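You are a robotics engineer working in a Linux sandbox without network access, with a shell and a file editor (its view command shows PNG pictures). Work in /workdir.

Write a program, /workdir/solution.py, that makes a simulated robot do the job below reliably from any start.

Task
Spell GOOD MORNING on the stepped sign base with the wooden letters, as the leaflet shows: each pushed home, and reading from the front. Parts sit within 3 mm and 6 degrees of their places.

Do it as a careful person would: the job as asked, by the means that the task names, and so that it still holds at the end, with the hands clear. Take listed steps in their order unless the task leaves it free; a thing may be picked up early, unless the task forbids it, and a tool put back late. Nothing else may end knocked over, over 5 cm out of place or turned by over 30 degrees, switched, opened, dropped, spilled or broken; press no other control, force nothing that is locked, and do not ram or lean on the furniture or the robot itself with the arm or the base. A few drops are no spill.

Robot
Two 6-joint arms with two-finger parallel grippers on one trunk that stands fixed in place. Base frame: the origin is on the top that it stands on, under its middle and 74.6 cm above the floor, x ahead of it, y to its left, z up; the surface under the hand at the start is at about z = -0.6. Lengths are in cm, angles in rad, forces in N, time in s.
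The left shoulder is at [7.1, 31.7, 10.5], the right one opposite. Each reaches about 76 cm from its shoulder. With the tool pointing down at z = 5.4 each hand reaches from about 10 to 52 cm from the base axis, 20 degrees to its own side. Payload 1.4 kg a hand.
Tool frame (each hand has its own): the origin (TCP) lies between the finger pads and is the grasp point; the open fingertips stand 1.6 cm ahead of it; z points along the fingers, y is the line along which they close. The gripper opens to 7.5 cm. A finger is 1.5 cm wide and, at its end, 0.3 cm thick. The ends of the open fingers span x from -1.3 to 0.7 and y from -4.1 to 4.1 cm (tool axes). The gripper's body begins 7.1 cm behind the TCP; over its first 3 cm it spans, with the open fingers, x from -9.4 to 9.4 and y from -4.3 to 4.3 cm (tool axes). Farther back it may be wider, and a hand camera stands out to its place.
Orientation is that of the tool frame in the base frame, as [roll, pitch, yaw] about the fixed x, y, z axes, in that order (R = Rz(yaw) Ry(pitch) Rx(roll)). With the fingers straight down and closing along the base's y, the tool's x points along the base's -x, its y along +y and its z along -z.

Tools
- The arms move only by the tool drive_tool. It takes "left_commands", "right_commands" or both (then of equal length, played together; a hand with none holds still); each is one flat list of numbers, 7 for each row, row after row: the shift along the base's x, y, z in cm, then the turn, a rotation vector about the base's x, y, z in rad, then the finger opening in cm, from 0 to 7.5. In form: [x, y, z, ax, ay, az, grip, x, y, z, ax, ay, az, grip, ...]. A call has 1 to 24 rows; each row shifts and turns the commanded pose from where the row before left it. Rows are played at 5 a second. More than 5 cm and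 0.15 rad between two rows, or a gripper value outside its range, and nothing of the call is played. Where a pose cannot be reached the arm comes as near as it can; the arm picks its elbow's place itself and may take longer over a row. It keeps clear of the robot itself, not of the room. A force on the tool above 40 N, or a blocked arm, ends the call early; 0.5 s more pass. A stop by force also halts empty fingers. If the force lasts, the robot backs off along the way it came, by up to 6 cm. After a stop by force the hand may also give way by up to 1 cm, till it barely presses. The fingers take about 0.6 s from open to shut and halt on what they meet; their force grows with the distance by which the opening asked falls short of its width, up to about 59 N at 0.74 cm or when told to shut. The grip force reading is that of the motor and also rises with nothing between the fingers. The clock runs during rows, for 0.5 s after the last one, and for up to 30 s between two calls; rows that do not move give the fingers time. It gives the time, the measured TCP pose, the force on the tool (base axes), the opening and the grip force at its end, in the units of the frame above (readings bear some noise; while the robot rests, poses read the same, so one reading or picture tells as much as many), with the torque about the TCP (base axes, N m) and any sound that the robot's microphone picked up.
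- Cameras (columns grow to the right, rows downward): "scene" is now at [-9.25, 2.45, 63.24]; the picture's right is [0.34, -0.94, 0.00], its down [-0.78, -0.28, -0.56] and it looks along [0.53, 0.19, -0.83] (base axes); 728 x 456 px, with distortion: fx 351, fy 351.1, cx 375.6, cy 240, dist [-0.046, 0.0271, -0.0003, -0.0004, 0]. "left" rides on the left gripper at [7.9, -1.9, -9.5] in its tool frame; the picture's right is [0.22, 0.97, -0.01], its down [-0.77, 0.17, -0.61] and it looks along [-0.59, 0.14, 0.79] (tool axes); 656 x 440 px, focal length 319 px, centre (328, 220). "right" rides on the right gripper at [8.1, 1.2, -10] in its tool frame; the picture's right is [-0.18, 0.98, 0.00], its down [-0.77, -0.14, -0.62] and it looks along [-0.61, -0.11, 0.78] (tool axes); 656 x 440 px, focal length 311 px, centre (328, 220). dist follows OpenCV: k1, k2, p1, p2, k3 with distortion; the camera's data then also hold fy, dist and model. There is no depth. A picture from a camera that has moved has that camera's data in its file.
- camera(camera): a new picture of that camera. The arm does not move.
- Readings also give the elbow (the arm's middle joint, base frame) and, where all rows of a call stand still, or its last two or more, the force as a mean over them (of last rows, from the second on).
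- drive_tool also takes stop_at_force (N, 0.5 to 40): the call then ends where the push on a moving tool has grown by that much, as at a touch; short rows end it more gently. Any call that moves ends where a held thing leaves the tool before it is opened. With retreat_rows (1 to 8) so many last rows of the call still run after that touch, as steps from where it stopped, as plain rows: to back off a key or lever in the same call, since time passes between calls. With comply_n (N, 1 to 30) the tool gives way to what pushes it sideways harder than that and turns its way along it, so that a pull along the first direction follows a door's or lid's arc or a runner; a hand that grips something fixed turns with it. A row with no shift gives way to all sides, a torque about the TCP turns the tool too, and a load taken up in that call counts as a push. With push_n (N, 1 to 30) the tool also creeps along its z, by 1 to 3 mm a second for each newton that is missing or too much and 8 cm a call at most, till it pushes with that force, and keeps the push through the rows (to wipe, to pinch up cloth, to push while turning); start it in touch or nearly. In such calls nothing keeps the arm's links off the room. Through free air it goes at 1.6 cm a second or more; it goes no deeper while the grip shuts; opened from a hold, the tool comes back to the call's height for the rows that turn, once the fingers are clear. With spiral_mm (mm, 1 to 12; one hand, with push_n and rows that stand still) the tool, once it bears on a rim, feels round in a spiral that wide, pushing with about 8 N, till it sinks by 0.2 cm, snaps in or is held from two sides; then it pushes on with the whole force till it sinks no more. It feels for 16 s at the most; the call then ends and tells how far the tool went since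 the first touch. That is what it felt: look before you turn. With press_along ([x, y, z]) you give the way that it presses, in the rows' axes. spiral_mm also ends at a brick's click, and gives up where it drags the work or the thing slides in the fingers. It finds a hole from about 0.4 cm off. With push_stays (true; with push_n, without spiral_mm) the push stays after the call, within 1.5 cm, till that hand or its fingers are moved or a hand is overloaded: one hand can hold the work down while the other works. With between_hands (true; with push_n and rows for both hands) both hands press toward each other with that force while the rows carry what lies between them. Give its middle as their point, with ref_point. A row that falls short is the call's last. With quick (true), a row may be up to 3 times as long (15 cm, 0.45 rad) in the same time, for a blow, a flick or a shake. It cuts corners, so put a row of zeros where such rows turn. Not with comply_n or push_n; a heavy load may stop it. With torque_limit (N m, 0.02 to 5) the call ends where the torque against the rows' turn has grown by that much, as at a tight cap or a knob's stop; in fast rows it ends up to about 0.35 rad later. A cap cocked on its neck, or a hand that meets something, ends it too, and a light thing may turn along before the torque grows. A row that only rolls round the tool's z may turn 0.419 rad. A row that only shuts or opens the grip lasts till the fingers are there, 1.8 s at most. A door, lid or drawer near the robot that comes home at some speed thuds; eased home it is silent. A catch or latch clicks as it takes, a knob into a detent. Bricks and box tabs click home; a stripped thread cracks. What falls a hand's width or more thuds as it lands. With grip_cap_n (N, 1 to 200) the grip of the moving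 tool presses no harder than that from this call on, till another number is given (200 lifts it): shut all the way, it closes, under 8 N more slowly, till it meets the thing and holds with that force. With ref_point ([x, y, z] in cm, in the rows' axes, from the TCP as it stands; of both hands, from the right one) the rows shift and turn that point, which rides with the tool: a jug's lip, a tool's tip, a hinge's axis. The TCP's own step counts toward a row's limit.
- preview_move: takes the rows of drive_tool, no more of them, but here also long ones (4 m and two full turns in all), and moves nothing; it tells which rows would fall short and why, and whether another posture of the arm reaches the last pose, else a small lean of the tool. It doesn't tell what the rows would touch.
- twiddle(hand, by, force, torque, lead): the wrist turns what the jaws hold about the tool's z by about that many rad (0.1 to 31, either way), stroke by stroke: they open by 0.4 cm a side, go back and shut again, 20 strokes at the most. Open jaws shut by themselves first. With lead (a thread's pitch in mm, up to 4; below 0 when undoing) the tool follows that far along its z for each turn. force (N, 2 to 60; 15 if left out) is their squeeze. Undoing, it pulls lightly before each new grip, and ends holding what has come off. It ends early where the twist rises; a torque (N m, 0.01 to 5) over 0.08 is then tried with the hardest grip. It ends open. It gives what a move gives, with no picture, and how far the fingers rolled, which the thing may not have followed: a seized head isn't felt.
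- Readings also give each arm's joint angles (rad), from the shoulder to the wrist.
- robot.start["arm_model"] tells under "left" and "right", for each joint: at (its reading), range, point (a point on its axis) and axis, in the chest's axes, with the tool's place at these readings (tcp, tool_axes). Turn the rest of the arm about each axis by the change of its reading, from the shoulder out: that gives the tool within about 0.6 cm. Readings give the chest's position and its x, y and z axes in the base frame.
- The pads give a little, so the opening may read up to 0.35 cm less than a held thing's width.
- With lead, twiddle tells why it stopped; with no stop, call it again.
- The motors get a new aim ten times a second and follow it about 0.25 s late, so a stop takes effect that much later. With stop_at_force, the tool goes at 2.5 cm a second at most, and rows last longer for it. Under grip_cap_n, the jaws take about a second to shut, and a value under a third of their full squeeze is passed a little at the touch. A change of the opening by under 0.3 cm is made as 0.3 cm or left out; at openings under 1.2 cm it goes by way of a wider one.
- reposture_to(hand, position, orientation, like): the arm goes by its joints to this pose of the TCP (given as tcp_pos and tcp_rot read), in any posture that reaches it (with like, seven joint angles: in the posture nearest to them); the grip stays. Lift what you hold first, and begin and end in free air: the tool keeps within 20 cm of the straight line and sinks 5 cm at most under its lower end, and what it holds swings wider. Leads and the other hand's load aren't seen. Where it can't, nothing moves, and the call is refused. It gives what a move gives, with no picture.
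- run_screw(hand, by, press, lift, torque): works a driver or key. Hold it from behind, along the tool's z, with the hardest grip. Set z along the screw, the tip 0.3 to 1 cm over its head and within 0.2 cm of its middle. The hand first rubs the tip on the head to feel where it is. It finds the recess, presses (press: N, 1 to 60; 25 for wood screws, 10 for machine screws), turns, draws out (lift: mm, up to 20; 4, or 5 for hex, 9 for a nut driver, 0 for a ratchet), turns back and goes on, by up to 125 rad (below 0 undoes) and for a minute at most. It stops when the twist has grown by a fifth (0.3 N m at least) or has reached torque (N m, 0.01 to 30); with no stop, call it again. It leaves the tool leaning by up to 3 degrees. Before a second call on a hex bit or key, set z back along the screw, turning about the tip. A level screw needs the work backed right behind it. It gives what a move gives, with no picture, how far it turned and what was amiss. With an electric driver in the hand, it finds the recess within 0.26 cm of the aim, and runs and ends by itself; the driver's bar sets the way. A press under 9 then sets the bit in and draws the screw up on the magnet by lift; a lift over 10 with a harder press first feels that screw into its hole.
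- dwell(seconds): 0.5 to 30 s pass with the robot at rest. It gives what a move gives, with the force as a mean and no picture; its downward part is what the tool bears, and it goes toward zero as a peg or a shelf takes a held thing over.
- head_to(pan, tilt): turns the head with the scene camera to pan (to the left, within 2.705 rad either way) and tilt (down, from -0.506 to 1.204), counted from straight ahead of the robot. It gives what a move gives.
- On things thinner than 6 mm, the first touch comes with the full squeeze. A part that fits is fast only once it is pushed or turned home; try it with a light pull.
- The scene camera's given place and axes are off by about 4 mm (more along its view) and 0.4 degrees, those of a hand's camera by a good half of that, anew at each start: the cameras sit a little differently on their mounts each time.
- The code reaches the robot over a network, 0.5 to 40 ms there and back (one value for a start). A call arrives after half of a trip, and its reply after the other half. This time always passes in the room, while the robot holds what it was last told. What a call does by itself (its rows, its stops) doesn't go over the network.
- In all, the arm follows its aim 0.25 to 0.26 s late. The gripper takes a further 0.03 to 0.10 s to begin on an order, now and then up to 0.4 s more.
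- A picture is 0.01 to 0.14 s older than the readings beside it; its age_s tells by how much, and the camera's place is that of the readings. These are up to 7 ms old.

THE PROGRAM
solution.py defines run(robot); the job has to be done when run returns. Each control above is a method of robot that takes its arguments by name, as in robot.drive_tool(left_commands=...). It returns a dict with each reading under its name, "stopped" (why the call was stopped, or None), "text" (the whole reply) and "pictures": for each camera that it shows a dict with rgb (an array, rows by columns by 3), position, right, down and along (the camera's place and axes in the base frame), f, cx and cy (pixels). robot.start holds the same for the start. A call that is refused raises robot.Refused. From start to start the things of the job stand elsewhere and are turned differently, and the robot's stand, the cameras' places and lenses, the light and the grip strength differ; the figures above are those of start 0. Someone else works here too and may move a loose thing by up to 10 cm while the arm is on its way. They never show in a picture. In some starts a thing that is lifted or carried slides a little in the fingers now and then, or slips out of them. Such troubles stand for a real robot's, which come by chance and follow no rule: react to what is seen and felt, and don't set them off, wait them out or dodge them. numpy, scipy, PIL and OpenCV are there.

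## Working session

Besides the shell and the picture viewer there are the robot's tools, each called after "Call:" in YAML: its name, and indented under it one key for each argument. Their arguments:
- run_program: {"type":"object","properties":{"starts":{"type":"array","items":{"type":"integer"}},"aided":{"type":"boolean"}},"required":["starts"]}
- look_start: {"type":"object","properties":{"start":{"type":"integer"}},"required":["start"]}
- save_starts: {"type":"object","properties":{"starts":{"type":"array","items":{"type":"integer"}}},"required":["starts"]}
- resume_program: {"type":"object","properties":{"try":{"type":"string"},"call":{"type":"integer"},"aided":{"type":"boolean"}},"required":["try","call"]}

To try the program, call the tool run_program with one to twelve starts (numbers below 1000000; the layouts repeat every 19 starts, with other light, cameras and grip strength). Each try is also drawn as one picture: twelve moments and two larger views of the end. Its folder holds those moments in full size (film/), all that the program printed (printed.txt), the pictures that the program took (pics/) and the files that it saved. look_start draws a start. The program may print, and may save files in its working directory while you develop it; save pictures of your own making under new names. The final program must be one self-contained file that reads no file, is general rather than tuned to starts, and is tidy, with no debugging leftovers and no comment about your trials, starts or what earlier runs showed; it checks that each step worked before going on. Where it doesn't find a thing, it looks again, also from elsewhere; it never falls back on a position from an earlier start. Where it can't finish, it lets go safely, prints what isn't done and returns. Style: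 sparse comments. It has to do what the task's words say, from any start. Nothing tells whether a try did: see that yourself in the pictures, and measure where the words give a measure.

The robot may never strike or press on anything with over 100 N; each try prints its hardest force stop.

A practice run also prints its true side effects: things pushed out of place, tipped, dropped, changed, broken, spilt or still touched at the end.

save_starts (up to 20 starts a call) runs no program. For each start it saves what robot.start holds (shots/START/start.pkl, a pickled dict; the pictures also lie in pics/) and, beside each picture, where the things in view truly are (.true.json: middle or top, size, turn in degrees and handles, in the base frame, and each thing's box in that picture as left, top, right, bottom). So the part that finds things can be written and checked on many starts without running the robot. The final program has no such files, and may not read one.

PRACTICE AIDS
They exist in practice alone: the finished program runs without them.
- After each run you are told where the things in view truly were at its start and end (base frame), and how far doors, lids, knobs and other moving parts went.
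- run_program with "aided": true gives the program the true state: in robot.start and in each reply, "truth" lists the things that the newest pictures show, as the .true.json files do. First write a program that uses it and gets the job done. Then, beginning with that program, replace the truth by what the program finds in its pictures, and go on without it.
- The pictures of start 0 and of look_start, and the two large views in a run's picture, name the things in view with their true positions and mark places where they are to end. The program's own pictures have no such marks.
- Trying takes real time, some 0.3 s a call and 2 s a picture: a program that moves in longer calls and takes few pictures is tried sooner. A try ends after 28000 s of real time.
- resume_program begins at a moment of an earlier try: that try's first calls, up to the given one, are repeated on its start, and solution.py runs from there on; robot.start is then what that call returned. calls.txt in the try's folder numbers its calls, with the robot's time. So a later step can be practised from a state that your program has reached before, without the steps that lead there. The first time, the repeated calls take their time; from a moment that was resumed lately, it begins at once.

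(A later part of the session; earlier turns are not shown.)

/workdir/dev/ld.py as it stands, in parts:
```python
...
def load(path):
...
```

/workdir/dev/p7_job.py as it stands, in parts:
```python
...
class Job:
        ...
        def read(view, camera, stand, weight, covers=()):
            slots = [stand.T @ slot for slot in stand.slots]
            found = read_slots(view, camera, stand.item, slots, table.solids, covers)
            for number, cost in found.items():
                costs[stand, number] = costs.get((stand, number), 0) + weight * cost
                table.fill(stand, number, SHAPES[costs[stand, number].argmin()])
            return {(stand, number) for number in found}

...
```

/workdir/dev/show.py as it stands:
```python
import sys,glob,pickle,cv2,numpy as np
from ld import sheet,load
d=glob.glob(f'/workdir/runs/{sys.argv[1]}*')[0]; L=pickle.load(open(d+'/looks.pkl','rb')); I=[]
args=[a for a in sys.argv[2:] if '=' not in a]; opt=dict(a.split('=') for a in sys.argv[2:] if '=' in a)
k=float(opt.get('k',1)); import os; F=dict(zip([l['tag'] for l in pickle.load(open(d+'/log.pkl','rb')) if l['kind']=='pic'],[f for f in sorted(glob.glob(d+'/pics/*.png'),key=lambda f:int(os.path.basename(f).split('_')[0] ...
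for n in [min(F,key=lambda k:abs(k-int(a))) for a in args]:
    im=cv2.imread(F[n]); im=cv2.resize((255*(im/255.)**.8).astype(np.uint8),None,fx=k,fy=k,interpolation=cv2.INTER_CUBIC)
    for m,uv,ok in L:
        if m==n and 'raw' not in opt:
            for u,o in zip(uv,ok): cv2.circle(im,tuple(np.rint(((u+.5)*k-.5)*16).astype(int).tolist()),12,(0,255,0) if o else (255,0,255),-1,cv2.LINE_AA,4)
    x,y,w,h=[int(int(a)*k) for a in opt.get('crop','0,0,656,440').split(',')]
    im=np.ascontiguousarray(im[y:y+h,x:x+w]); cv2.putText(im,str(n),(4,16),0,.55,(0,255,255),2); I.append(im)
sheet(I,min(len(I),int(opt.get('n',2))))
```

Call:
run_program:
  starts: [21,23,27,30]

```text
start 21: the program ran to its end; ended at 859 s after 459 calls; force stops 0; side effects: none; picture: runs/018_start21/film.png
truly, at the start (base frame, cm): wooden n letter middle [17.3, 48.4, 3.5], turned -99.0 degrees; wooden o letter middle [32.7, 44.0, 3.5], turned -104.0 degrees; wooden r letter middle [32.2, -18.7, 3.5], turned -56.0 degrees; wooden m letter middle [28.0, 56.7, 3.5], turned -112.0 degrees; wooden i letter middle [39.3, -15.1, 3.5], turned 116.0 degrees; wooden o letter middle [20.3, 58.9, 3.5], turned 70.0 degrees; wooden d letter middle [29.8, -13.8, 3.5], turned 111.0 degrees; wooden o letter middle [48.9, -16.5, 3.5], turned -64.0 degrees; wooden n letter middle [46.5, -11.6, 3.5], turned -64.0 degrees; wooden g letter middle [44.1, -6.7, 3.5], turned -64.0 degrees; stepped sign base middle [35.8, 18.5, 3.0], turned -108.0 degrees; letter block middle [39.3, -15.1, 0.7], turned -64.0 degrees; wooden v letter middle [36.9, -10.3, 3.5], turned -64.0 degrees; wooden a letter middle [34.2, 49.3, 3.5], turned -106.0 degrees; wooden e letter middle [26.5, 51.5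, 3.5], turned -106.0 degrees; letter block middle [26.5, 51.5, 0.7], turned -106.0 degrees
truly, at the end (base frame, cm): wooden n letter middle [33.5, 19.3, 4.0], turned -108.0 degrees; wooden o letter middle [48.9, 19.1, 0.4], turned 72.0 degrees; wooden r letter middle [35.0, 23.8, 4.0], turned -108.0 degrees; wooden g letter middle [40.6, 24.6, 8.2], turned -108.0 degrees; wooden m letter middle [38.1, 33.1, 4.0], turned -108.0 degrees; wooden i letter middle [32.0, 14.6, 4.0], turned 72.0 degrees; wooden o letter middle [36.5, 28.6, 4.0], turned -109.0 degrees; wooden d letter middle [36.0, 10.7, 8.2], turned -107.0 degrees; wooden o letter middle [39.1, 20.0, 8.2], turned 71.0 degrees; wooden n letter middle [30.5, 10.0, 4.0], turned -108.0 degrees; wooden g letter middle [28.9, 5.4, 4.0], turned -108.0 degrees; wooden e letter middle [26.5, 51.5, 3.5], turned -106.0 degrees; letter block middle [26.5, 51.5, 0.7], turned -106.0 degrees
a stand does not seem to be where it was
a stand does not seem to be where it was
a stand does not seem to be where it was
a stand does not seem to be where it was
Not done: the sign lacks the O in slot 3

start 23: the program ran to its end; ended at 597 s after 375 calls; force stops 0; side effects: none; picture: runs/018_start23/film.png
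truly, at the start (base frame, cm): wooden n letter middle [35.7, -47.3, 3.1], turned -92.0 degrees; wooden o letter middle [19.2, -48.7, 3.1], turned -84.0 degrees; wooden r letter middle [36.2, -52.9, 3.1], turned -84.0 degrees; wooden g letter middle [27.9, -53.6, 3.1], turned -88.0 degrees; wooden m letter middle [39.6, 23.7, 3.1], turned -64.0 degrees; wooden i letter middle [29.5, 6.4, 3.1], turned -65.0 degrees; wooden o letter middle [44.4, 13.5, 3.1], turned -65.0 degrees; wooden d letter middle [19.7, -54.3, 3.1], turned 95.0 degrees; wooden o letter middle [24.7, 16.6, 3.1], turned -65.0 degrees; wooden n letter middle [36.6, -58.6, 3.1], turned 95.0 degrees; wooden g letter middle [32.1, 20.1, 3.1], turned -58.0 degrees; wooden a letter middle [42.0, 18.6, 3.1], turned -64.0 degrees; wooden v letter middle [27.5, -48.0, 3.1], turned -85.0 degrees; letter block middle [27.9, -53.6, 0.2], turned -85.0 degrees; wooden e letter middle [34.6, 15.1, 3.1], turned -64.0 degrees; letter block middle [34.6, 15.1, 0.2], turned -64.0 degrees
truly, at the end (base frame, cm): wooden n letter middle [35.6, -20.0, 3.7], turned -88.0 degrees; wooden o letter middle [41.0, -22.3, 8.0], turned -88.0 degrees; wooden r letter middle [35.4, -14.9, 3.7], turned -89.0 degrees; wooden g letter middle [36.1, -35.2, 3.7], turned -88.0 degrees; wooden m letter middle [35.1, -4.8, 3.7], turned -88.0 degrees; wooden i letter middle [35.8, -25.0, 3.7], turned 92.0 degrees; wooden o letter middle [35.2, -9.9, 3.7], turned -87.0 degrees; wooden d letter middle [41.1, -27.4, 8.0], turned -88.0 degrees; wooden o letter middle [40.7, -17.3, 8.0], turned -88.0 degrees; wooden n letter middle [36.0, -30.1, 3.7], turned -89.0 degrees; wooden g letter middle [40.5, -12.2, 8.0], turned -88.0 degrees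; letter block middle [27.9, -53.6, 0.2], turned -85.0 degrees; wooden v letter middle [27.5, -48.0, 3.1], turned -85.0 degrees
a stand does not seem to be where it was
a stand does not seem to be where it was
a stand does not seem to be where it was
a stand does not seem to be where it was
a stand does not seem to be where it was

start 27: the program ran to its end; ended at 604 s after 331 calls; force stops 0; side effects: none; picture: runs/018_start27/film.png
truly, at the start (base frame, cm): wooden n letter middle [28.4, -39.6, 2.9], turned 44.0 degrees; wooden r letter middle [23.6, 32.4, 2.9], turned -86.0 degrees; wooden g letter middle [39.5, 33.6, 2.9], turned -86.0 degrees; wooden m letter middle [21.2, -24.4, 2.9], turned -138.0 degrees; wooden i letter middle [30.8, 43.8, 2.9], turned -86.0 degrees; wooden o letter middle [36.2, -32.0, 2.9], turned -133.0 degrees; wooden d letter middle [38.7, 44.4, 2.9], turned 94.0 degrees; wooden o letter middle [32.3, -35.8, 2.9], turned -136.0 degrees; wooden n letter middle [25.1, -20.6, 2.9], turned -129.0 degrees; wooden g letter middle [26.8, -30.1, 2.9], turned -136.0 degrees; wooden a letter middle [39.1, 39.0, 2.9], turned -86.0 degrees; wooden e letter middle [31.2, 38.4, 2.9], turned -86.0 degrees; wooden v letter middle [30.6, -26.3, 2.9], turned -136.0 degrees; letter block middle [31.2, 38.4, 0.1], turned -86.0 degrees; letter block middle [26.8, -30.1, 0.1], turned -136.0 degrees; stepped sign base middle [31.7, 3.9, 2.4], turned -90.0 degrees
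truly, at the end (base frame, cm): wooden n letter middle [29.3, 3.9, 3.5], turned -90.0 degrees; wooden o letter middle [29.2, 13.6, 3.4], turned -90.0 degrees; wooden r letter middle [29.2, 8.8, 3.5], turned -90.0 degrees; wooden g letter middle [34.2, 11.2, 7.6], turned -89.0 degrees; wooden m letter middle [29.2, 18.4, 3.5], turned -89.0 degrees; wooden i letter middle [29.3, -1.0, 3.5], turned 90.0 degrees; wooden o letter middle [34.4, 1.5, 7.6], turned -90.0 degrees; wooden d letter middle [34.4, -3.4, 7.6], turned -89.0 degrees; wooden o letter middle [34.3, 6.3, 7.6], turned -89.0 degrees; wooden n letter middle [29.4, -5.8, 3.5], turned -89.0 degrees; wooden g letter middle [29.5, -10.7, 3.4], turned -90.0 degrees
a stand does not seem to be where it was
a stand does not seem to be where it was
a stand does not seem to be where it was
a stand does not seem to be where it was
a stand does not seem to be where it was

start 30: the program ran to its end; ended at 791 s after 438 calls; force stops 0; side effects: none; picture: runs/018_start30/film.png
truly, at the start (base frame, cm): wooden n letter middle [41.0, -23.0, 3.6], turned 83.0 degrees; wooden r letter middle [55.1, -36.0, 3.6], turned 75.0 degrees; wooden g letter middle [40.2, -28.3, 3.6], turned -97.0 degrees; wooden m letter middle [33.8, 43.2, 3.6], turned 81.0 degrees; wooden i letter middle [24.2, 33.8, 3.6], turned -101.0 degrees; wooden o letter middle [39.8, 31.2, 3.6], turned -91.0 degrees; wooden d letter middle [41.6, 41.9, 3.6], turned 79.0 degrees; wooden o letter middle [56.7, -25.3, 3.6], turned 90.0 degrees; wooden n letter middle [48.0, -29.5, 3.6], turned -98.0 degrees; wooden g letter middle [55.9, -30.6, 3.6], turned 82.0 degrees; wooden a letter middle [40.7, 36.5, 3.6],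 turned -99.0 degrees; wooden e letter middle [32.9, 37.8, 3.6], turned -99.0 degrees; letter block middle [32.9, 37.8, 0.8], turned -99.0 degrees; stepped sign base middle [38.3, 4.7, 3.1], turned -110.0 degrees; leaflet middle [64.6, 11.6, 13.1], turned -87.0 degrees; letter block middle [48.0, -29.5, 0.8], turned -98.0 degrees
truly, at the end (base frame, cm): wooden n letter middle [36.0, 5.5, 4.2], turned -110.0 degrees; wooden o letter middle [41.6, 6.1, 8.3], turned -109.0 degrees; wooden r letter middle [37.7, 10.0, 4.2], turned -110.0 degrees; wooden g letter middle [31.2, -8.2, 4.2], turned -110.0 degrees; wooden m letter middle [41.0, 19.2, 4.2], turned 71.0 degrees; wooden i letter middle [34.4, 0.9, 4.2], turned 70.0 degrees; wooden o letter middle [39.4, 14.6, 4.2], turned -109.0 degrees; wooden d letter middle [38.4, -3.0, 8.3], turned -110.0 degrees; wooden o letter middle [40.0, 1.5, 8.3], turned 71.0 degrees; wooden n letter middle [32.8, -3.6, 4.2], turned -110.0 degrees; wooden g letter middle [43.2, 10.7, 8.3], turned -109.0 degrees
a stand does not seem to be where it was
a stand does not seem to be where it was
a stand does not seem to be where it was
a stand does not seem to be where it was
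a stand does not seem to be where it was
the D does not sit in its slot
```

```bash
cd /workdir; f(){ grep "CARRY\|DROP\|TROUBLE\|spot\|LOOSE\|doubted\|MOVED" runs/$1/notes.txt | cut -c1-130; }; f 018_start21 | head -24; echo; f 018_start30 | head -40
```

```text
[19] MOVED 0 9.182 3.289 -0.000
[19] CARRY G left w 1.3 axis [ 0.  0. -1.] from (1, 0) to (0, 0, 0)
[32] TROUBLE a stand does not seem to be where it was
[35] CARRY G left w 1.3 axis [ 0.  0. -1.] from None to (0, 0, 0)
[60] CARRY O right w 1.3 axis [ 0.296  0.    -0.955] from (2, 2) to (0, 10, 1)
[85] MOVED 0 6.244 0.285 0.000
[85] CARRY O left w 1.3 axis [ 0.  0. -1.] from (0, 10) to (0, 1, 1)
[90] TROUBLE a stand does not seem to be where it was
[93] CARRY O left w 1.3 axis [ 0.  0. -1.] from (0, 10) to (0, 1, 1)
[116] MOVED 0 6.132 1.286 0.000
[116] CARRY O left w 1.3 axis [-0.296  0.    -0.955] from (1, 2) to (0, 2, 1)
[148] CARRY D left w 1.3 axis [-0.435  0.    -0.9  ] from (2, 6) to (0, 3, 0)
[171] MOVED 0 9.530 4.028 0.148
[171] CARRY M left w 1.3 axis [ 0.  0. -1.] from (1, 3) to (0, 4, 0)
[181] TROUBLE a stand does not seem to be where it was
[197] spot [49.568 17.177  0.795] [array([48.847, 19.198,  0.795])]
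[197] LOOSE O 0.912 middle [48.971 19.096  0.064] normal [-0.074  0.021  0.997] up [ 0.95  -0.301  0.077]
[197] CARRY M left w 1.3 axis [ 0.  0. -1.] from None to (1, 3, 0)
[212] CARRY D left w 1.3 axis [ 0.  0. -1.] from (0, 2) to (1, 0, 1)
[238] CARRY D left w 1.3 axis [ 0.149  0.    -0.989] from (1, 0) to (0, 3, 0)
[275] MOVED 1 3.547 2.550 -0.000
[275] CARRY M left w 1.3 axis [ 0.  0. -1.] from (1, 3) to (0, 4, 0)
[278] TROUBLE a stand does not seem to be where it was
[285] spot [48.258 18.622  0.795] [array([48.859, 19.175,  0.795])]

[17] CARRY G right w 1.3 axis [ 0.435  0.    -0.9  ] from (2, 1) to (0, 7, 1)
[38] MOVED 0 3.169 3.830 -0.000
[38] CARRY G left w 1.3 axis [ 0.149  0.    -0.989] from (0, 7) to (0, 0, 0)
[64] CARRY O left w 1.3 axis [-0.296  0.    -0.955] from (1, 6) to (0, 1, 1)
[86] MOVED 2 2.979 1.877 -0.000
[86] CARRY O right w 1.3 axis [-0.296  0.    -0.955] from (2, 0) to (2, 8, 0)
[91] TROUBLE a stand does not seem to be where it was
[95] MOVED 2 6.127 3.741 -0.000
[95] CARRY O right w 1.3 axis [-0.296  0.    -0.955] from (2, 0) to (2, 8, 0)
[98] TROUBLE a stand does not seem to be where it was
[101] MOVED 2 3.604 2.133 -0.000
[101] CARRY O right w 1.3 axis [-0.296  0.    -0.955] from (2, 0) to (2, 8, 0)
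[112] TROUBLE a stand does not seem to be where it was
[115] CARRY O right w 1.3 axis [-0.296  0.    -0.955] from None to (2, 8, 0)
[129] MOVED 0 3.872 3.066 0.000
[129] CARRY O right w 1.3 axis [-0.435  0.    -0.9  ] from (2, 8) to (0, 2, 0)
[139] TROUBLE a stand does not seem to be where it was
[142] CARRY O right w 1.3 axis [-0.435  0.    -0.9  ] from None to (0, 2, 0)
[159] CARRY D left w 1.3 axis [ 0.435  0.    -0.9  ] from (1, 0) to (0, 3, 0)
[173] TROUBLE a stand does not seem to be where it was
[176] CARRY D left w 1.3 axis [ 0.435  0.    -0.9  ] from None to (0, 3, 0)
[213] TROUBLE the D does not sit in its slot
[216] CARRY D right w 1.3 axis [-0.435  0.    -0.9  ] from (0, 3) to (0, 3, 0)
[243] CARRY M left w 1.3 axis [ 0.  0. -1.] from (1, 3) to (0, 4, 0)
[265] CARRY O left w 1.3 axis [ 0.  0. -1.] from (1, 2) to (0, 5, 0)
[287] CARRY R right w 3.2 axis [-0.    -0.435 -0.9  ] from (2, 2) to (0, 7, 1)
[312] CARRY R left w 1.3 axis [ 0.  0. -1.] from (0, 7) to (0, 6, 0)
[336] CARRY N right w 1.3 axis [-0.296  0.    -0.955] from (2, 6) to (0, 7, 0)
[361] CARRY I left w 1.3 axis [ 0.  0. -1.] from (1, 8) to (0, 8, 1)
[389] CARRY N right w 1.3 axis [-0.435  0.    -0.9  ] from (2, 4) to (0, 9, 0)
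[413] CARRY G right w 1.3 axis [-0.296  0.    -0.955] from (2, 7) to (0, 10, 0)
```

```bash
cd /workdir; sed -n '/^\[116\] CARRY/,/^\[171\] CARRY/p' runs/018_start21/notes.txt | grep -v "enter\|pick off\|path" | cut -c1-150; echo;  sed -n '/^\[38\] CARRY/,/^\[64\] CARRY/p;/^\[159\] CARRY/,/^\[216\] CARRY/p' runs/018_start30/notes.txt | grep -v "enter\|pick off\|path" | cut -c1-150
```

```text
[116] CARRY O left w 1.3 axis [-0.296  0.    -0.955] from (1, 2) to (0, 2, 1)
[119]   look l m 0.80 n 1166 surprise [ 0.241 -0.13  -0.074 -0.001  0.009 -0.001]
[121]   look l m 0.83 n 861 surprise [ 0.031 -0.158 -0.06   0.002  0.003 -0.001]
[122] closed 1.290
[123]   look l m 0.81 n 809 surprise [-0.004 -0.011 -0.023  0.001  0.001  0.   ] held 0.78 88 [-0.014  0.044  0.02   0.014  0.    -0.009]
[123] hold [-0.19   0.044 -0.227  0.014  0.004 -0.01 ]
[127]   look l m 0.67 n 253 surprise [ 1.107 -0.183 -0.239 -0.004  0.013  0.003] held 0.73 89 [-0.  0. -0.  0. -0. -0.]
[129]   look l m 0.68 n 232 surprise [-0.007  0.026 -0.182  0.    -0.001 -0.001] held 0.76 89 [-0.  0. -0. -0. -0. -0.]
[136]   look l m 0.70 n 251 surprise [-0.172  0.181 -0.482 -0.013  0.001  0.   ] held 0.72 89 [ 0.  0. -0. -0. -0.  0.]
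[144] pushed [ 1.209 -4.731 -3.635 -0.161 -0.083 -0.001] [ 4.6 -0.4  6.6]
[145] unloaded [ 1.421 -6.075 -4.127 -0.213 -0.089  0.007]
[148]   look l m 0.76 n 374 surprise [ 0.386 -0.216  0.359  0.007 -0.003  0.004]
[148] fresh 0.733 119
[148] seat [ 0.009 -0.007  0.085 -0.001 -0.    -0.008]
[148] CARRY D left w 1.3 axis [-0.435  0.    -0.9  ] from (2, 6) to (0, 3, 0)
[150]   look l m 0.86 n 1079 surprise [ 0.006 -0.317  0.11  -0.     0.005  0.002]
[152]   look l m 0.78 n 965 surprise [-0.031 -0.28   0.148 -0.001  0.004  0.001]
[155] closed 1.230
[156]   look l m 0.83 n 836 surprise [-0.007 -0.039 -0.022  0.001  0.001  0.001] held 0.74 85 [ 0.005  0.013  0.005 -0.001  0.     0.001]
[156] hold [ 0.068  0.013  0.111 -0.001 -0.004  0.001]
[160]   look l m 0.74 n 311 surprise [-0.825  0.082  0.562 -0.008 -0.008  0.007] held 0.76 86 [-0.  0. -0.  0.  0.  0.]
[162]   look l m 0.87 n 263 surprise [-0.258  0.082 -0.013  0.002  0.01  -0.006] held 0.78 86 [-0.  0. -0.  0. -0. -0.]
[167] pushed [ 0.001  0.066 -0.039  0.028  0.002 -0.001] [ 0.8 -1.2  8. ]
[168] unloaded [-0.056 -0.004  0.003  0.025  0.002 -0.001]
[171]   look l m 0.72 n 466 surprise [ 0.048 -0.028 -0.024  0.001  0.001  0.002]
[171] fresh 0.887 67
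[171] seat [0.017 0.005 0.032 0.    0.    0.002]
[171] MOVED 0 9.530 4.028 0.148
[171] CARRY M left w 1.3 axis [ 0.  0. -1.] from (1, 3) to (0, 4, 0)

[38] CARRY G left w 1.3 axis [ 0.149  0.    -0.989] from (0, 7) to (0, 0, 0)
[43]   look l m 0.83 n 441 surprise [-1.472 -1.282 -0.058  0.02   0.007  0.009]
[45]   look l m 0.79 n 330 surprise [-0.079  0.055 -0.21   0.001 -0.     0.002]
[47] closed 1.230
[48]   look l m 0.93 n 183 surprise [-0.178  0.038  0.002 -0.001 -0.003  0.002] held 0.58 82 [ 0.056 -0.082  0.005 -0.005  0.004 -0.003]
[48] hold [-0.072 -0.082  0.156 -0.005  0.008 -0.003]
[52]   look l m 0.89 n 230 surprise [ 1.112  0.938 -0.12  -0.015  0.001  0.006] held 0.56 82 [0. 0. 0. 0. 0. 0.]
[52] SLID? 0.564 0.705 [ 0.061 -0.023 -0.041  0.001  0.011 -0.   ]
[54]   look l m 0.89 n 217 surprise [-0.011  0.012 -0.204  0.     0.002 -0.001] held 0.77 81 [ 0.  0.  0. -0. -0.  0.]
[60] pushed [ 0.084  0.065 -0.183  0.023 -0.004 -0.001] [-4.   1.4  4.1]
[61] unloaded [ 0.057  0.031 -0.066  0.017 -0.004  0.001]
[64]   look l m 0.82 n 310 surprise [ 0.026  0.061  0.061  0.003 -0.    -0.003]
[64] fresh 0.750 93
[64] seat [ 0.013 -0.     0.129 -0.     0.     0.003]
[64] CARRY O left w 1.3 axis [-0.296  0.    -0.955] from (1, 6) to (0, 1, 1)
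[159] CARRY D left w 1.3 axis [ 0.435  0.    -0.9  ] from (1, 0) to (0, 3, 0)
[163]   look l m 0.77 n 227 surprise [-0.933  0.175  0.212 -0.027  0.006  0.   ]
[165]   look l m 0.75 n 635 surprise [-0.39   0.058  0.002 -0.002  0.011  0.002]
[168] closed 1.260
[169]   look l m 0.77 n 515 surprise [-0.017  0.007  0.054 -0.002  0.001 -0.001] held 0.47 85 [ 0.015  0.014  0.006  0.002 -0.001 -0.002]
[169] hold [ 0.098  0.014  0.053  0.002 -0.006 -0.002]
[173]   look l m 0.58 n 131 surprise [ 1.779  1.518 -0.602 -0.029  0.049  0.008] held 0.31 110 [-0. -0.  0. -0.  0. -0.]
[173] TROUBLE a stand does not seem to be where it was
[176] scene [0.75]
[176] scene [0.71]
[176] scene [0.68]
[176] scale 0.936 height -0.268 [array([37.984,  5.219, -1.921]), array([33.025, 38.521, -1.737]), array([ 47.921, -29.142,  -1.718])]
[176] choose D [5.307]
[176] choose G [5.062]
[176] choose I [4.733]
[176] choose M [4.117]
[176] choose N [6.564 6.843 5.266 5.737]
[176] choose O [4.663]
[176] choose R [18.071]
[176] CARRY D left w 1.3 axis [ 0.435  0.    -0.9  ] from None to (0, 3, 0)
[179]   look l m 0.56 n 130 surprise [ 1.828  1.59  -0.501 -0.023  0.049  0.007] held 0.35 110 [-0. -0.  0. -0.  0. -0.]
[179] SLID? 0.354 0.591 [ 0.18  -0.011 -0.281 -0.001  0.012 -0.   ]
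[181]   look l m 0.63 n 174 surprise [ 0.372  0.399 -0.396 -0.002 -0.005  0.008] held 0.65 81 [ 0. -0.  0.  0. -0.  0.]
[190]   look l m 0.63 n 170 surprise [ 0.122  0.071 -0.119 -0.001 -0.003  0.002] held 0.57 97 [-0. -0.  0.  0.  0. -0.]
[190] SLID? 0.573 0.429 [ 0.049 -0.005 -0.078 -0.001 -0.006 -0.   ]
[201]   look l m 0.60 n 175 surprise [ 0.079 -0.004 -0.068 -0.001 -0.005 -0.   ] held 0.59 98 [-0. -0.  0.  0. -0.  0.]
[208] pushed [ 0.593 -0.036  0.209  0.031 -0.022  0.001] [ 2.3 -0.7  8.2]
[209] pushed [ 0.934 -0.074  0.044  0.045 -0.038 -0.003] [ 4.5 -2.9 12.7]
[210] unloaded [ 0.68  -0.056  0.19   0.011 -0.023 -0.002]
[213]   look l m 0.73 n 154 surprise [ 0.258  0.033 -0.122  0.002 -0.006 -0.004]
[213] fresh 0.688 80
[213] seat [ 0.015 -0.008  0.341  0.     0.     0.01 ]
[213] TROUBLE the D does not sit in its slot
[216] scene [0.73]
[216] scene [0.71]
[216] scene [0.68]
[216] scale 0.936 height -0.268 [array([37.984,  5.219, -1.921]), array([33.025, 38.521, -1.737]), array([ 47.921, -29.142,  -1.718])]
[216] choose D [5.407]
[216] choose G [5.062]
[216] choose I [5.134]
[216] choose M [4.118]
[216] choose N [6.564 6.843 5.406 5.933]
[216] choose O [4.657]
[216] choose R [18.348]
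[216] CARRY D right w 1.3 axis [-0.435  0.    -0.9  ] from (0, 3) to (0, 3, 0)
```

```bash
cd /workdir; awk -F'[][]' '$2>=129 && $2<=145' runs/018_start21/notes.txt | cut -c1-130; awk -F'[][]' '$2>=181 && $2<=208' runs/018_start30/notes.txt | grep enter | cut -c1-130; cd dev; python show.py 018_start30 173 181 201 n=3 && cp ../tmp/a.png ../tmp/b.png && python show.py 018_start21 127 129 136 n=3 && python -c "
import cv2,numpy as np
cv2.imwrite('../tmp/a.png',np.vstack([cv2.imread('../tmp/b.png'),cv2.imread('../tmp/a.png')]))" && echo ok
```

```text
[129]   look l m 0.68 n 232 surprise [-0.007  0.026 -0.182  0.    -0.001 -0.001] held 0.76 89 [-0.  0. -0. -0. -0. -0.]
[129] enter [ 0.234  0.003  6.174 -0.076 -0.007  0.008] lag 0.000 (0, 0)
[130] enter [ 0.216 -0.076  6.14  -0.062 -0.006  0.004] lag 0.355 (0, 0)
[131] enter [ 0.184 -0.043  6.104 -0.051 -0.005  0.005] lag 0.705 (0, 0)
[132] enter [ 0.171 -0.047  6.044 -0.049 -0.009  0.004] lag 1.032 (0, 0)
[133] enter [ 0.136 -0.062  5.801 -0.04  -0.01  -0.001] lag 1.104 (0, 0)
[134] enter [ 0.125  0.06   5.655 -0.034 -0.009 -0.001] lag 1.213 (0, 0)
[136]   look l m 0.70 n 251 surprise [-0.172  0.181 -0.482 -0.013  0.001  0.   ] held 0.72 89 [ 0.  0. -0. -0. -0.  0.]
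[136] enter [ 0.108 -1.276  6.089 -0.109 -0.01   0.004] lag 3.175 (0, 0)
[137] enter [ 0.084 -1.316  6.157 -0.117 -0.015 -0.002] lag 1.970 (0, 0)
[138] enter [ 0.125 -1.364  6.144 -0.127 -0.025 -0.005] lag 1.890 (0, 0)
[139] enter [ 0.26  -1.459  6.125 -0.139 -0.027 -0.004] lag 1.880 (0, 0)
[140] enter [ 0.227 -1.575  6.103 -0.151 -0.03  -0.002] lag 1.880 (0, 0)
[141] enter [ 0.395 -1.738  6.096 -0.161 -0.036 -0.003] lag 1.890 (0, 0)
[142] enter [ 0.366 -4.196  5.933 -0.233 -0.039 -0.017] lag 1.720 (0, 0)
[143] enter [ 1.    -2.592  0.362 -0.083 -0.067 -0.004] lag -3.680 (0, 0)
[144] pushed [ 1.209 -4.731 -3.635 -0.161 -0.083 -0.001] [ 4.6 -0.4  6.6]
[145] unloaded [ 1.421 -6.075 -4.127 -0.213 -0.089  0.007]
[181] enter [-0.473  0.204  1.937 -0.003 -0.    -0.006] lag -0.454 (0, 0)
[182] enter [-0.116  0.044  1.601 -0.004  0.    -0.007] lag -0.433 (0, 0)
[183] enter [-0.068  0.05   1.566 -0.002  0.     0.001] lag -0.426 (0, 0)
[184] enter [-0.02   0.073  1.6    0.009 -0.005  0.002] lag -0.029 (0, 0)
[185] enter [-0.008  0.067  1.538  0.01  -0.007  0.003] lag 0.272 (0, 0)
[186] enter [-0.013  0.038  1.489  0.007 -0.002  0.004] lag 0.585 (0, 0)
[187] enter [ 0.006  0.05   1.48   0.006 -0.002  0.002] lag 0.866 (0, 0)
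[188] enter [-0.001  0.05   1.49   0.006 -0.002  0.002] lag 0.944 (0, 0)
[190] enter [-0.054  0.042  2.453 -0.007  0.005 -0.001] lag -0.020 (0, 0)
[191] enter [-0.043 -0.113  1.792 -0.015  0.009 -0.005] lag -0.327 (0, 0)
[192] enter [-0.034 -0.06   1.733 -0.005  0.003 -0.002] lag -0.346 (0, 0)
[193] enter [ 0.087  0.055  1.663  0.008 -0.003 -0.001] lag -0.052 (0, 0)
[194] enter [-0.077  0.119  1.582  0.008 -0.005  0.001] lag 0.230 (0, 0)
[195] enter [ 0.09   0.011  1.554  0.003 -0.003 -0.001] lag 0.245 (0, 0)
[196] enter [ 0.057  0.062  1.562  0.006 -0.004  0.   ] lag 0.615 (0, 0)
[197] enter [ 0.122  0.03   1.528  0.01  -0.006 -0.002] lag 0.947 (0, 0)
[198] enter [ 0.082  0.056  1.541  0.009 -0.006  0.   ] lag 1.308 (0, 0)
[199] enter [ 0.09   0.025  1.483  0.005 -0.005  0.002] lag 1.311 (0, 0)
[201] enter [-0.173 -0.212  2.48  -0.021  0.004  0.003] lag 0.023 (0.17, 0)
[202] enter [-0.033 -0.147  1.669 -0.02   0.009  0.001] lag -0.435 (0.17, 0)
[203] enter [ 0.007  0.054  1.675 -0.001  0.004  0.001] lag -0.388 (0.17, 0)
[204] enter [ 0.249 -0.025  1.622 -0.001  0.003 -0.003] lag -0.399 (0.17, 0)
[205] enter [ 0.189 -0.019  1.218 -0.002 -0.003  0.   ] lag -0.443 (0.17, 0)
[206] enter [ 0.277 -0.037  0.821  0.002 -0.003 -0.002] lag -0.477 (0.17, 0)
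[207] enter [ 0.197 -0.02   0.468 -0.    -0.003 -0.001] lag -0.469 (0.17, 0)
ok
```

View /workdir/tmp/a.png

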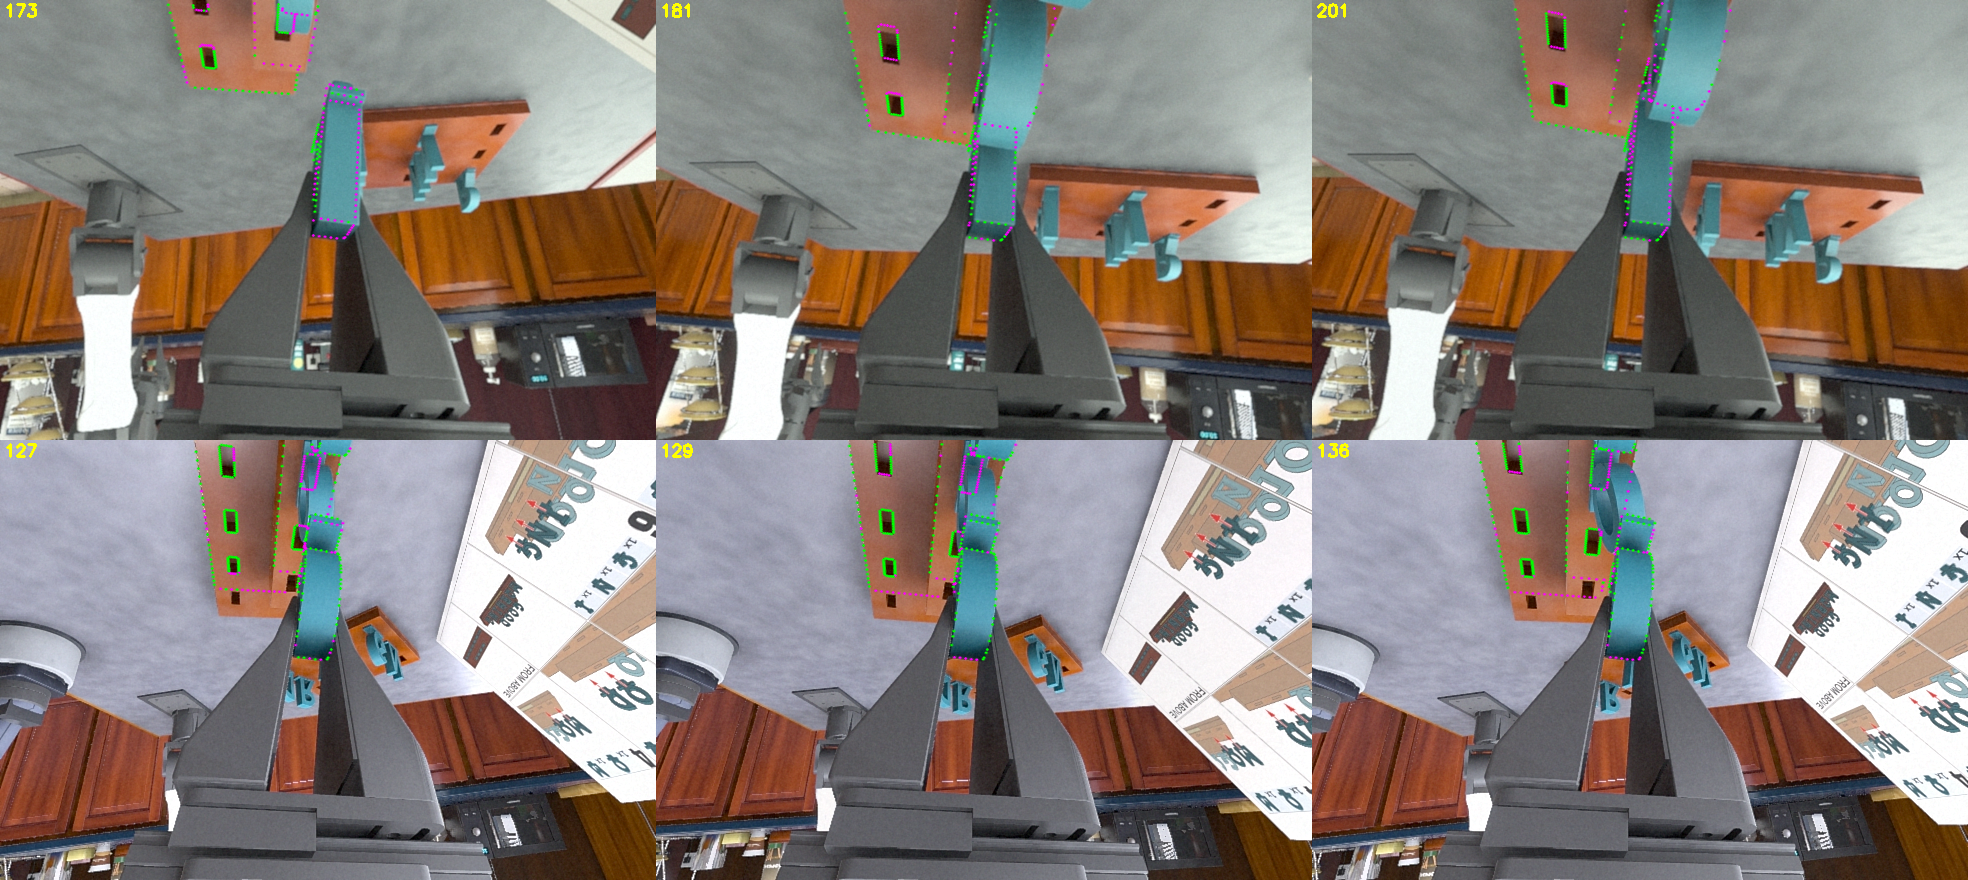

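```bash
cd /workdir/dev; cat > t19.py <<'EOF'
import glob,re,numpy as np,pickle
from sol import *
R=[]
for d in sorted(glob.glob('/workdir/runs/01[2-4]*')):
    c=dict(l=0,r=0)
    for m in re.finditer(r'\[(\d+)\]   look (.) m (\S+) n (\d+) surprise \[([^\]]*)\]',open(d+'/notes.txt').read()):
        s=np.linalg.norm(np.array(m[5].split(),float)[:3]); R.append((s,c[m[2]],float(m[3]),int(m[4]),d[-11:],m[1])); c[m[2]]+=1
print(len(R))
for r in sorted([r for r in R if r[1]>0],reverse=True)[:22]: print('%.2f'%r[0],r[1:])
print(np.percentile([r[0] for r in R if r[1]==0],[50,90,100]))
F=[]
for d in sorted(glob.glob('/workdir/runs/014*')):
    for l in pickle.load(open(d+'/log.pkl','rb'))[1:]:
        if l['kind']=='move' and l['name']=='drive_tool':
            k=list(l['kw'])[0]
            if len(l['kw'][k])>7*8: F.append(np.linalg.norm(l['o'][k.split('_')[0]+'_wrist_force']))
print(len(F),np.percentile(F,[50,90,99,100]))
EOF
python t19.py
```

```text
1638
1.68 (5, 0.85, 442, '014_start68', '52')
1.64 (1, 0.83, 828, '012_start45', '19')
1.19 (5, 0.87, 154, '012_start50', '27')
1.16 (2, 0.78, 1041, '014_start53', '23')
0.94 (1, 0.79, 1535, '012_start51', '19')
0.87 (5, 0.76, 326, '012_start43', '80')
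0.85 (3, 0.8, 304, '012_start48', '23')
0.85 (2, 0.86, 235, '014_start56', '260')
0.80 (2, 0.87, 385, '012_start50', '187')
0.78 (1, 0.79, 863, '014_start68', '20')
0.76 (4, 0.8, 29, '014_start68', '29')
0.74 (5, 0.81, 440, '014_start59', '54')
0.70 (4, 0.78, 1164, '012_start45', '28')
0.70 (3, 0.8, 740, '014_start56', '24')
0.70 (3, 0.8, 512, '012_start43', '22')
0.70 (2, 0.8, 235, '012_start50', '19')
0.69 (1, 0.81, 791, '014_start53', '18')
0.69 (5, 0.8, 245, '014_start60', '26')
0.68 (7, 0.88, 168, '012_start50', '37')
0.68 (5, 0.87, 270, '014_start57', '27')
0.66 (1, 0.74, 1601, '012_start43', '18')
0.64 (2, 0.75, 1089, '014_start55', '20')
[1.07491782 1.78515527 2.29110126]
719 [ 3.24499615  8.03018051 11.12138374 11.99916664]
```

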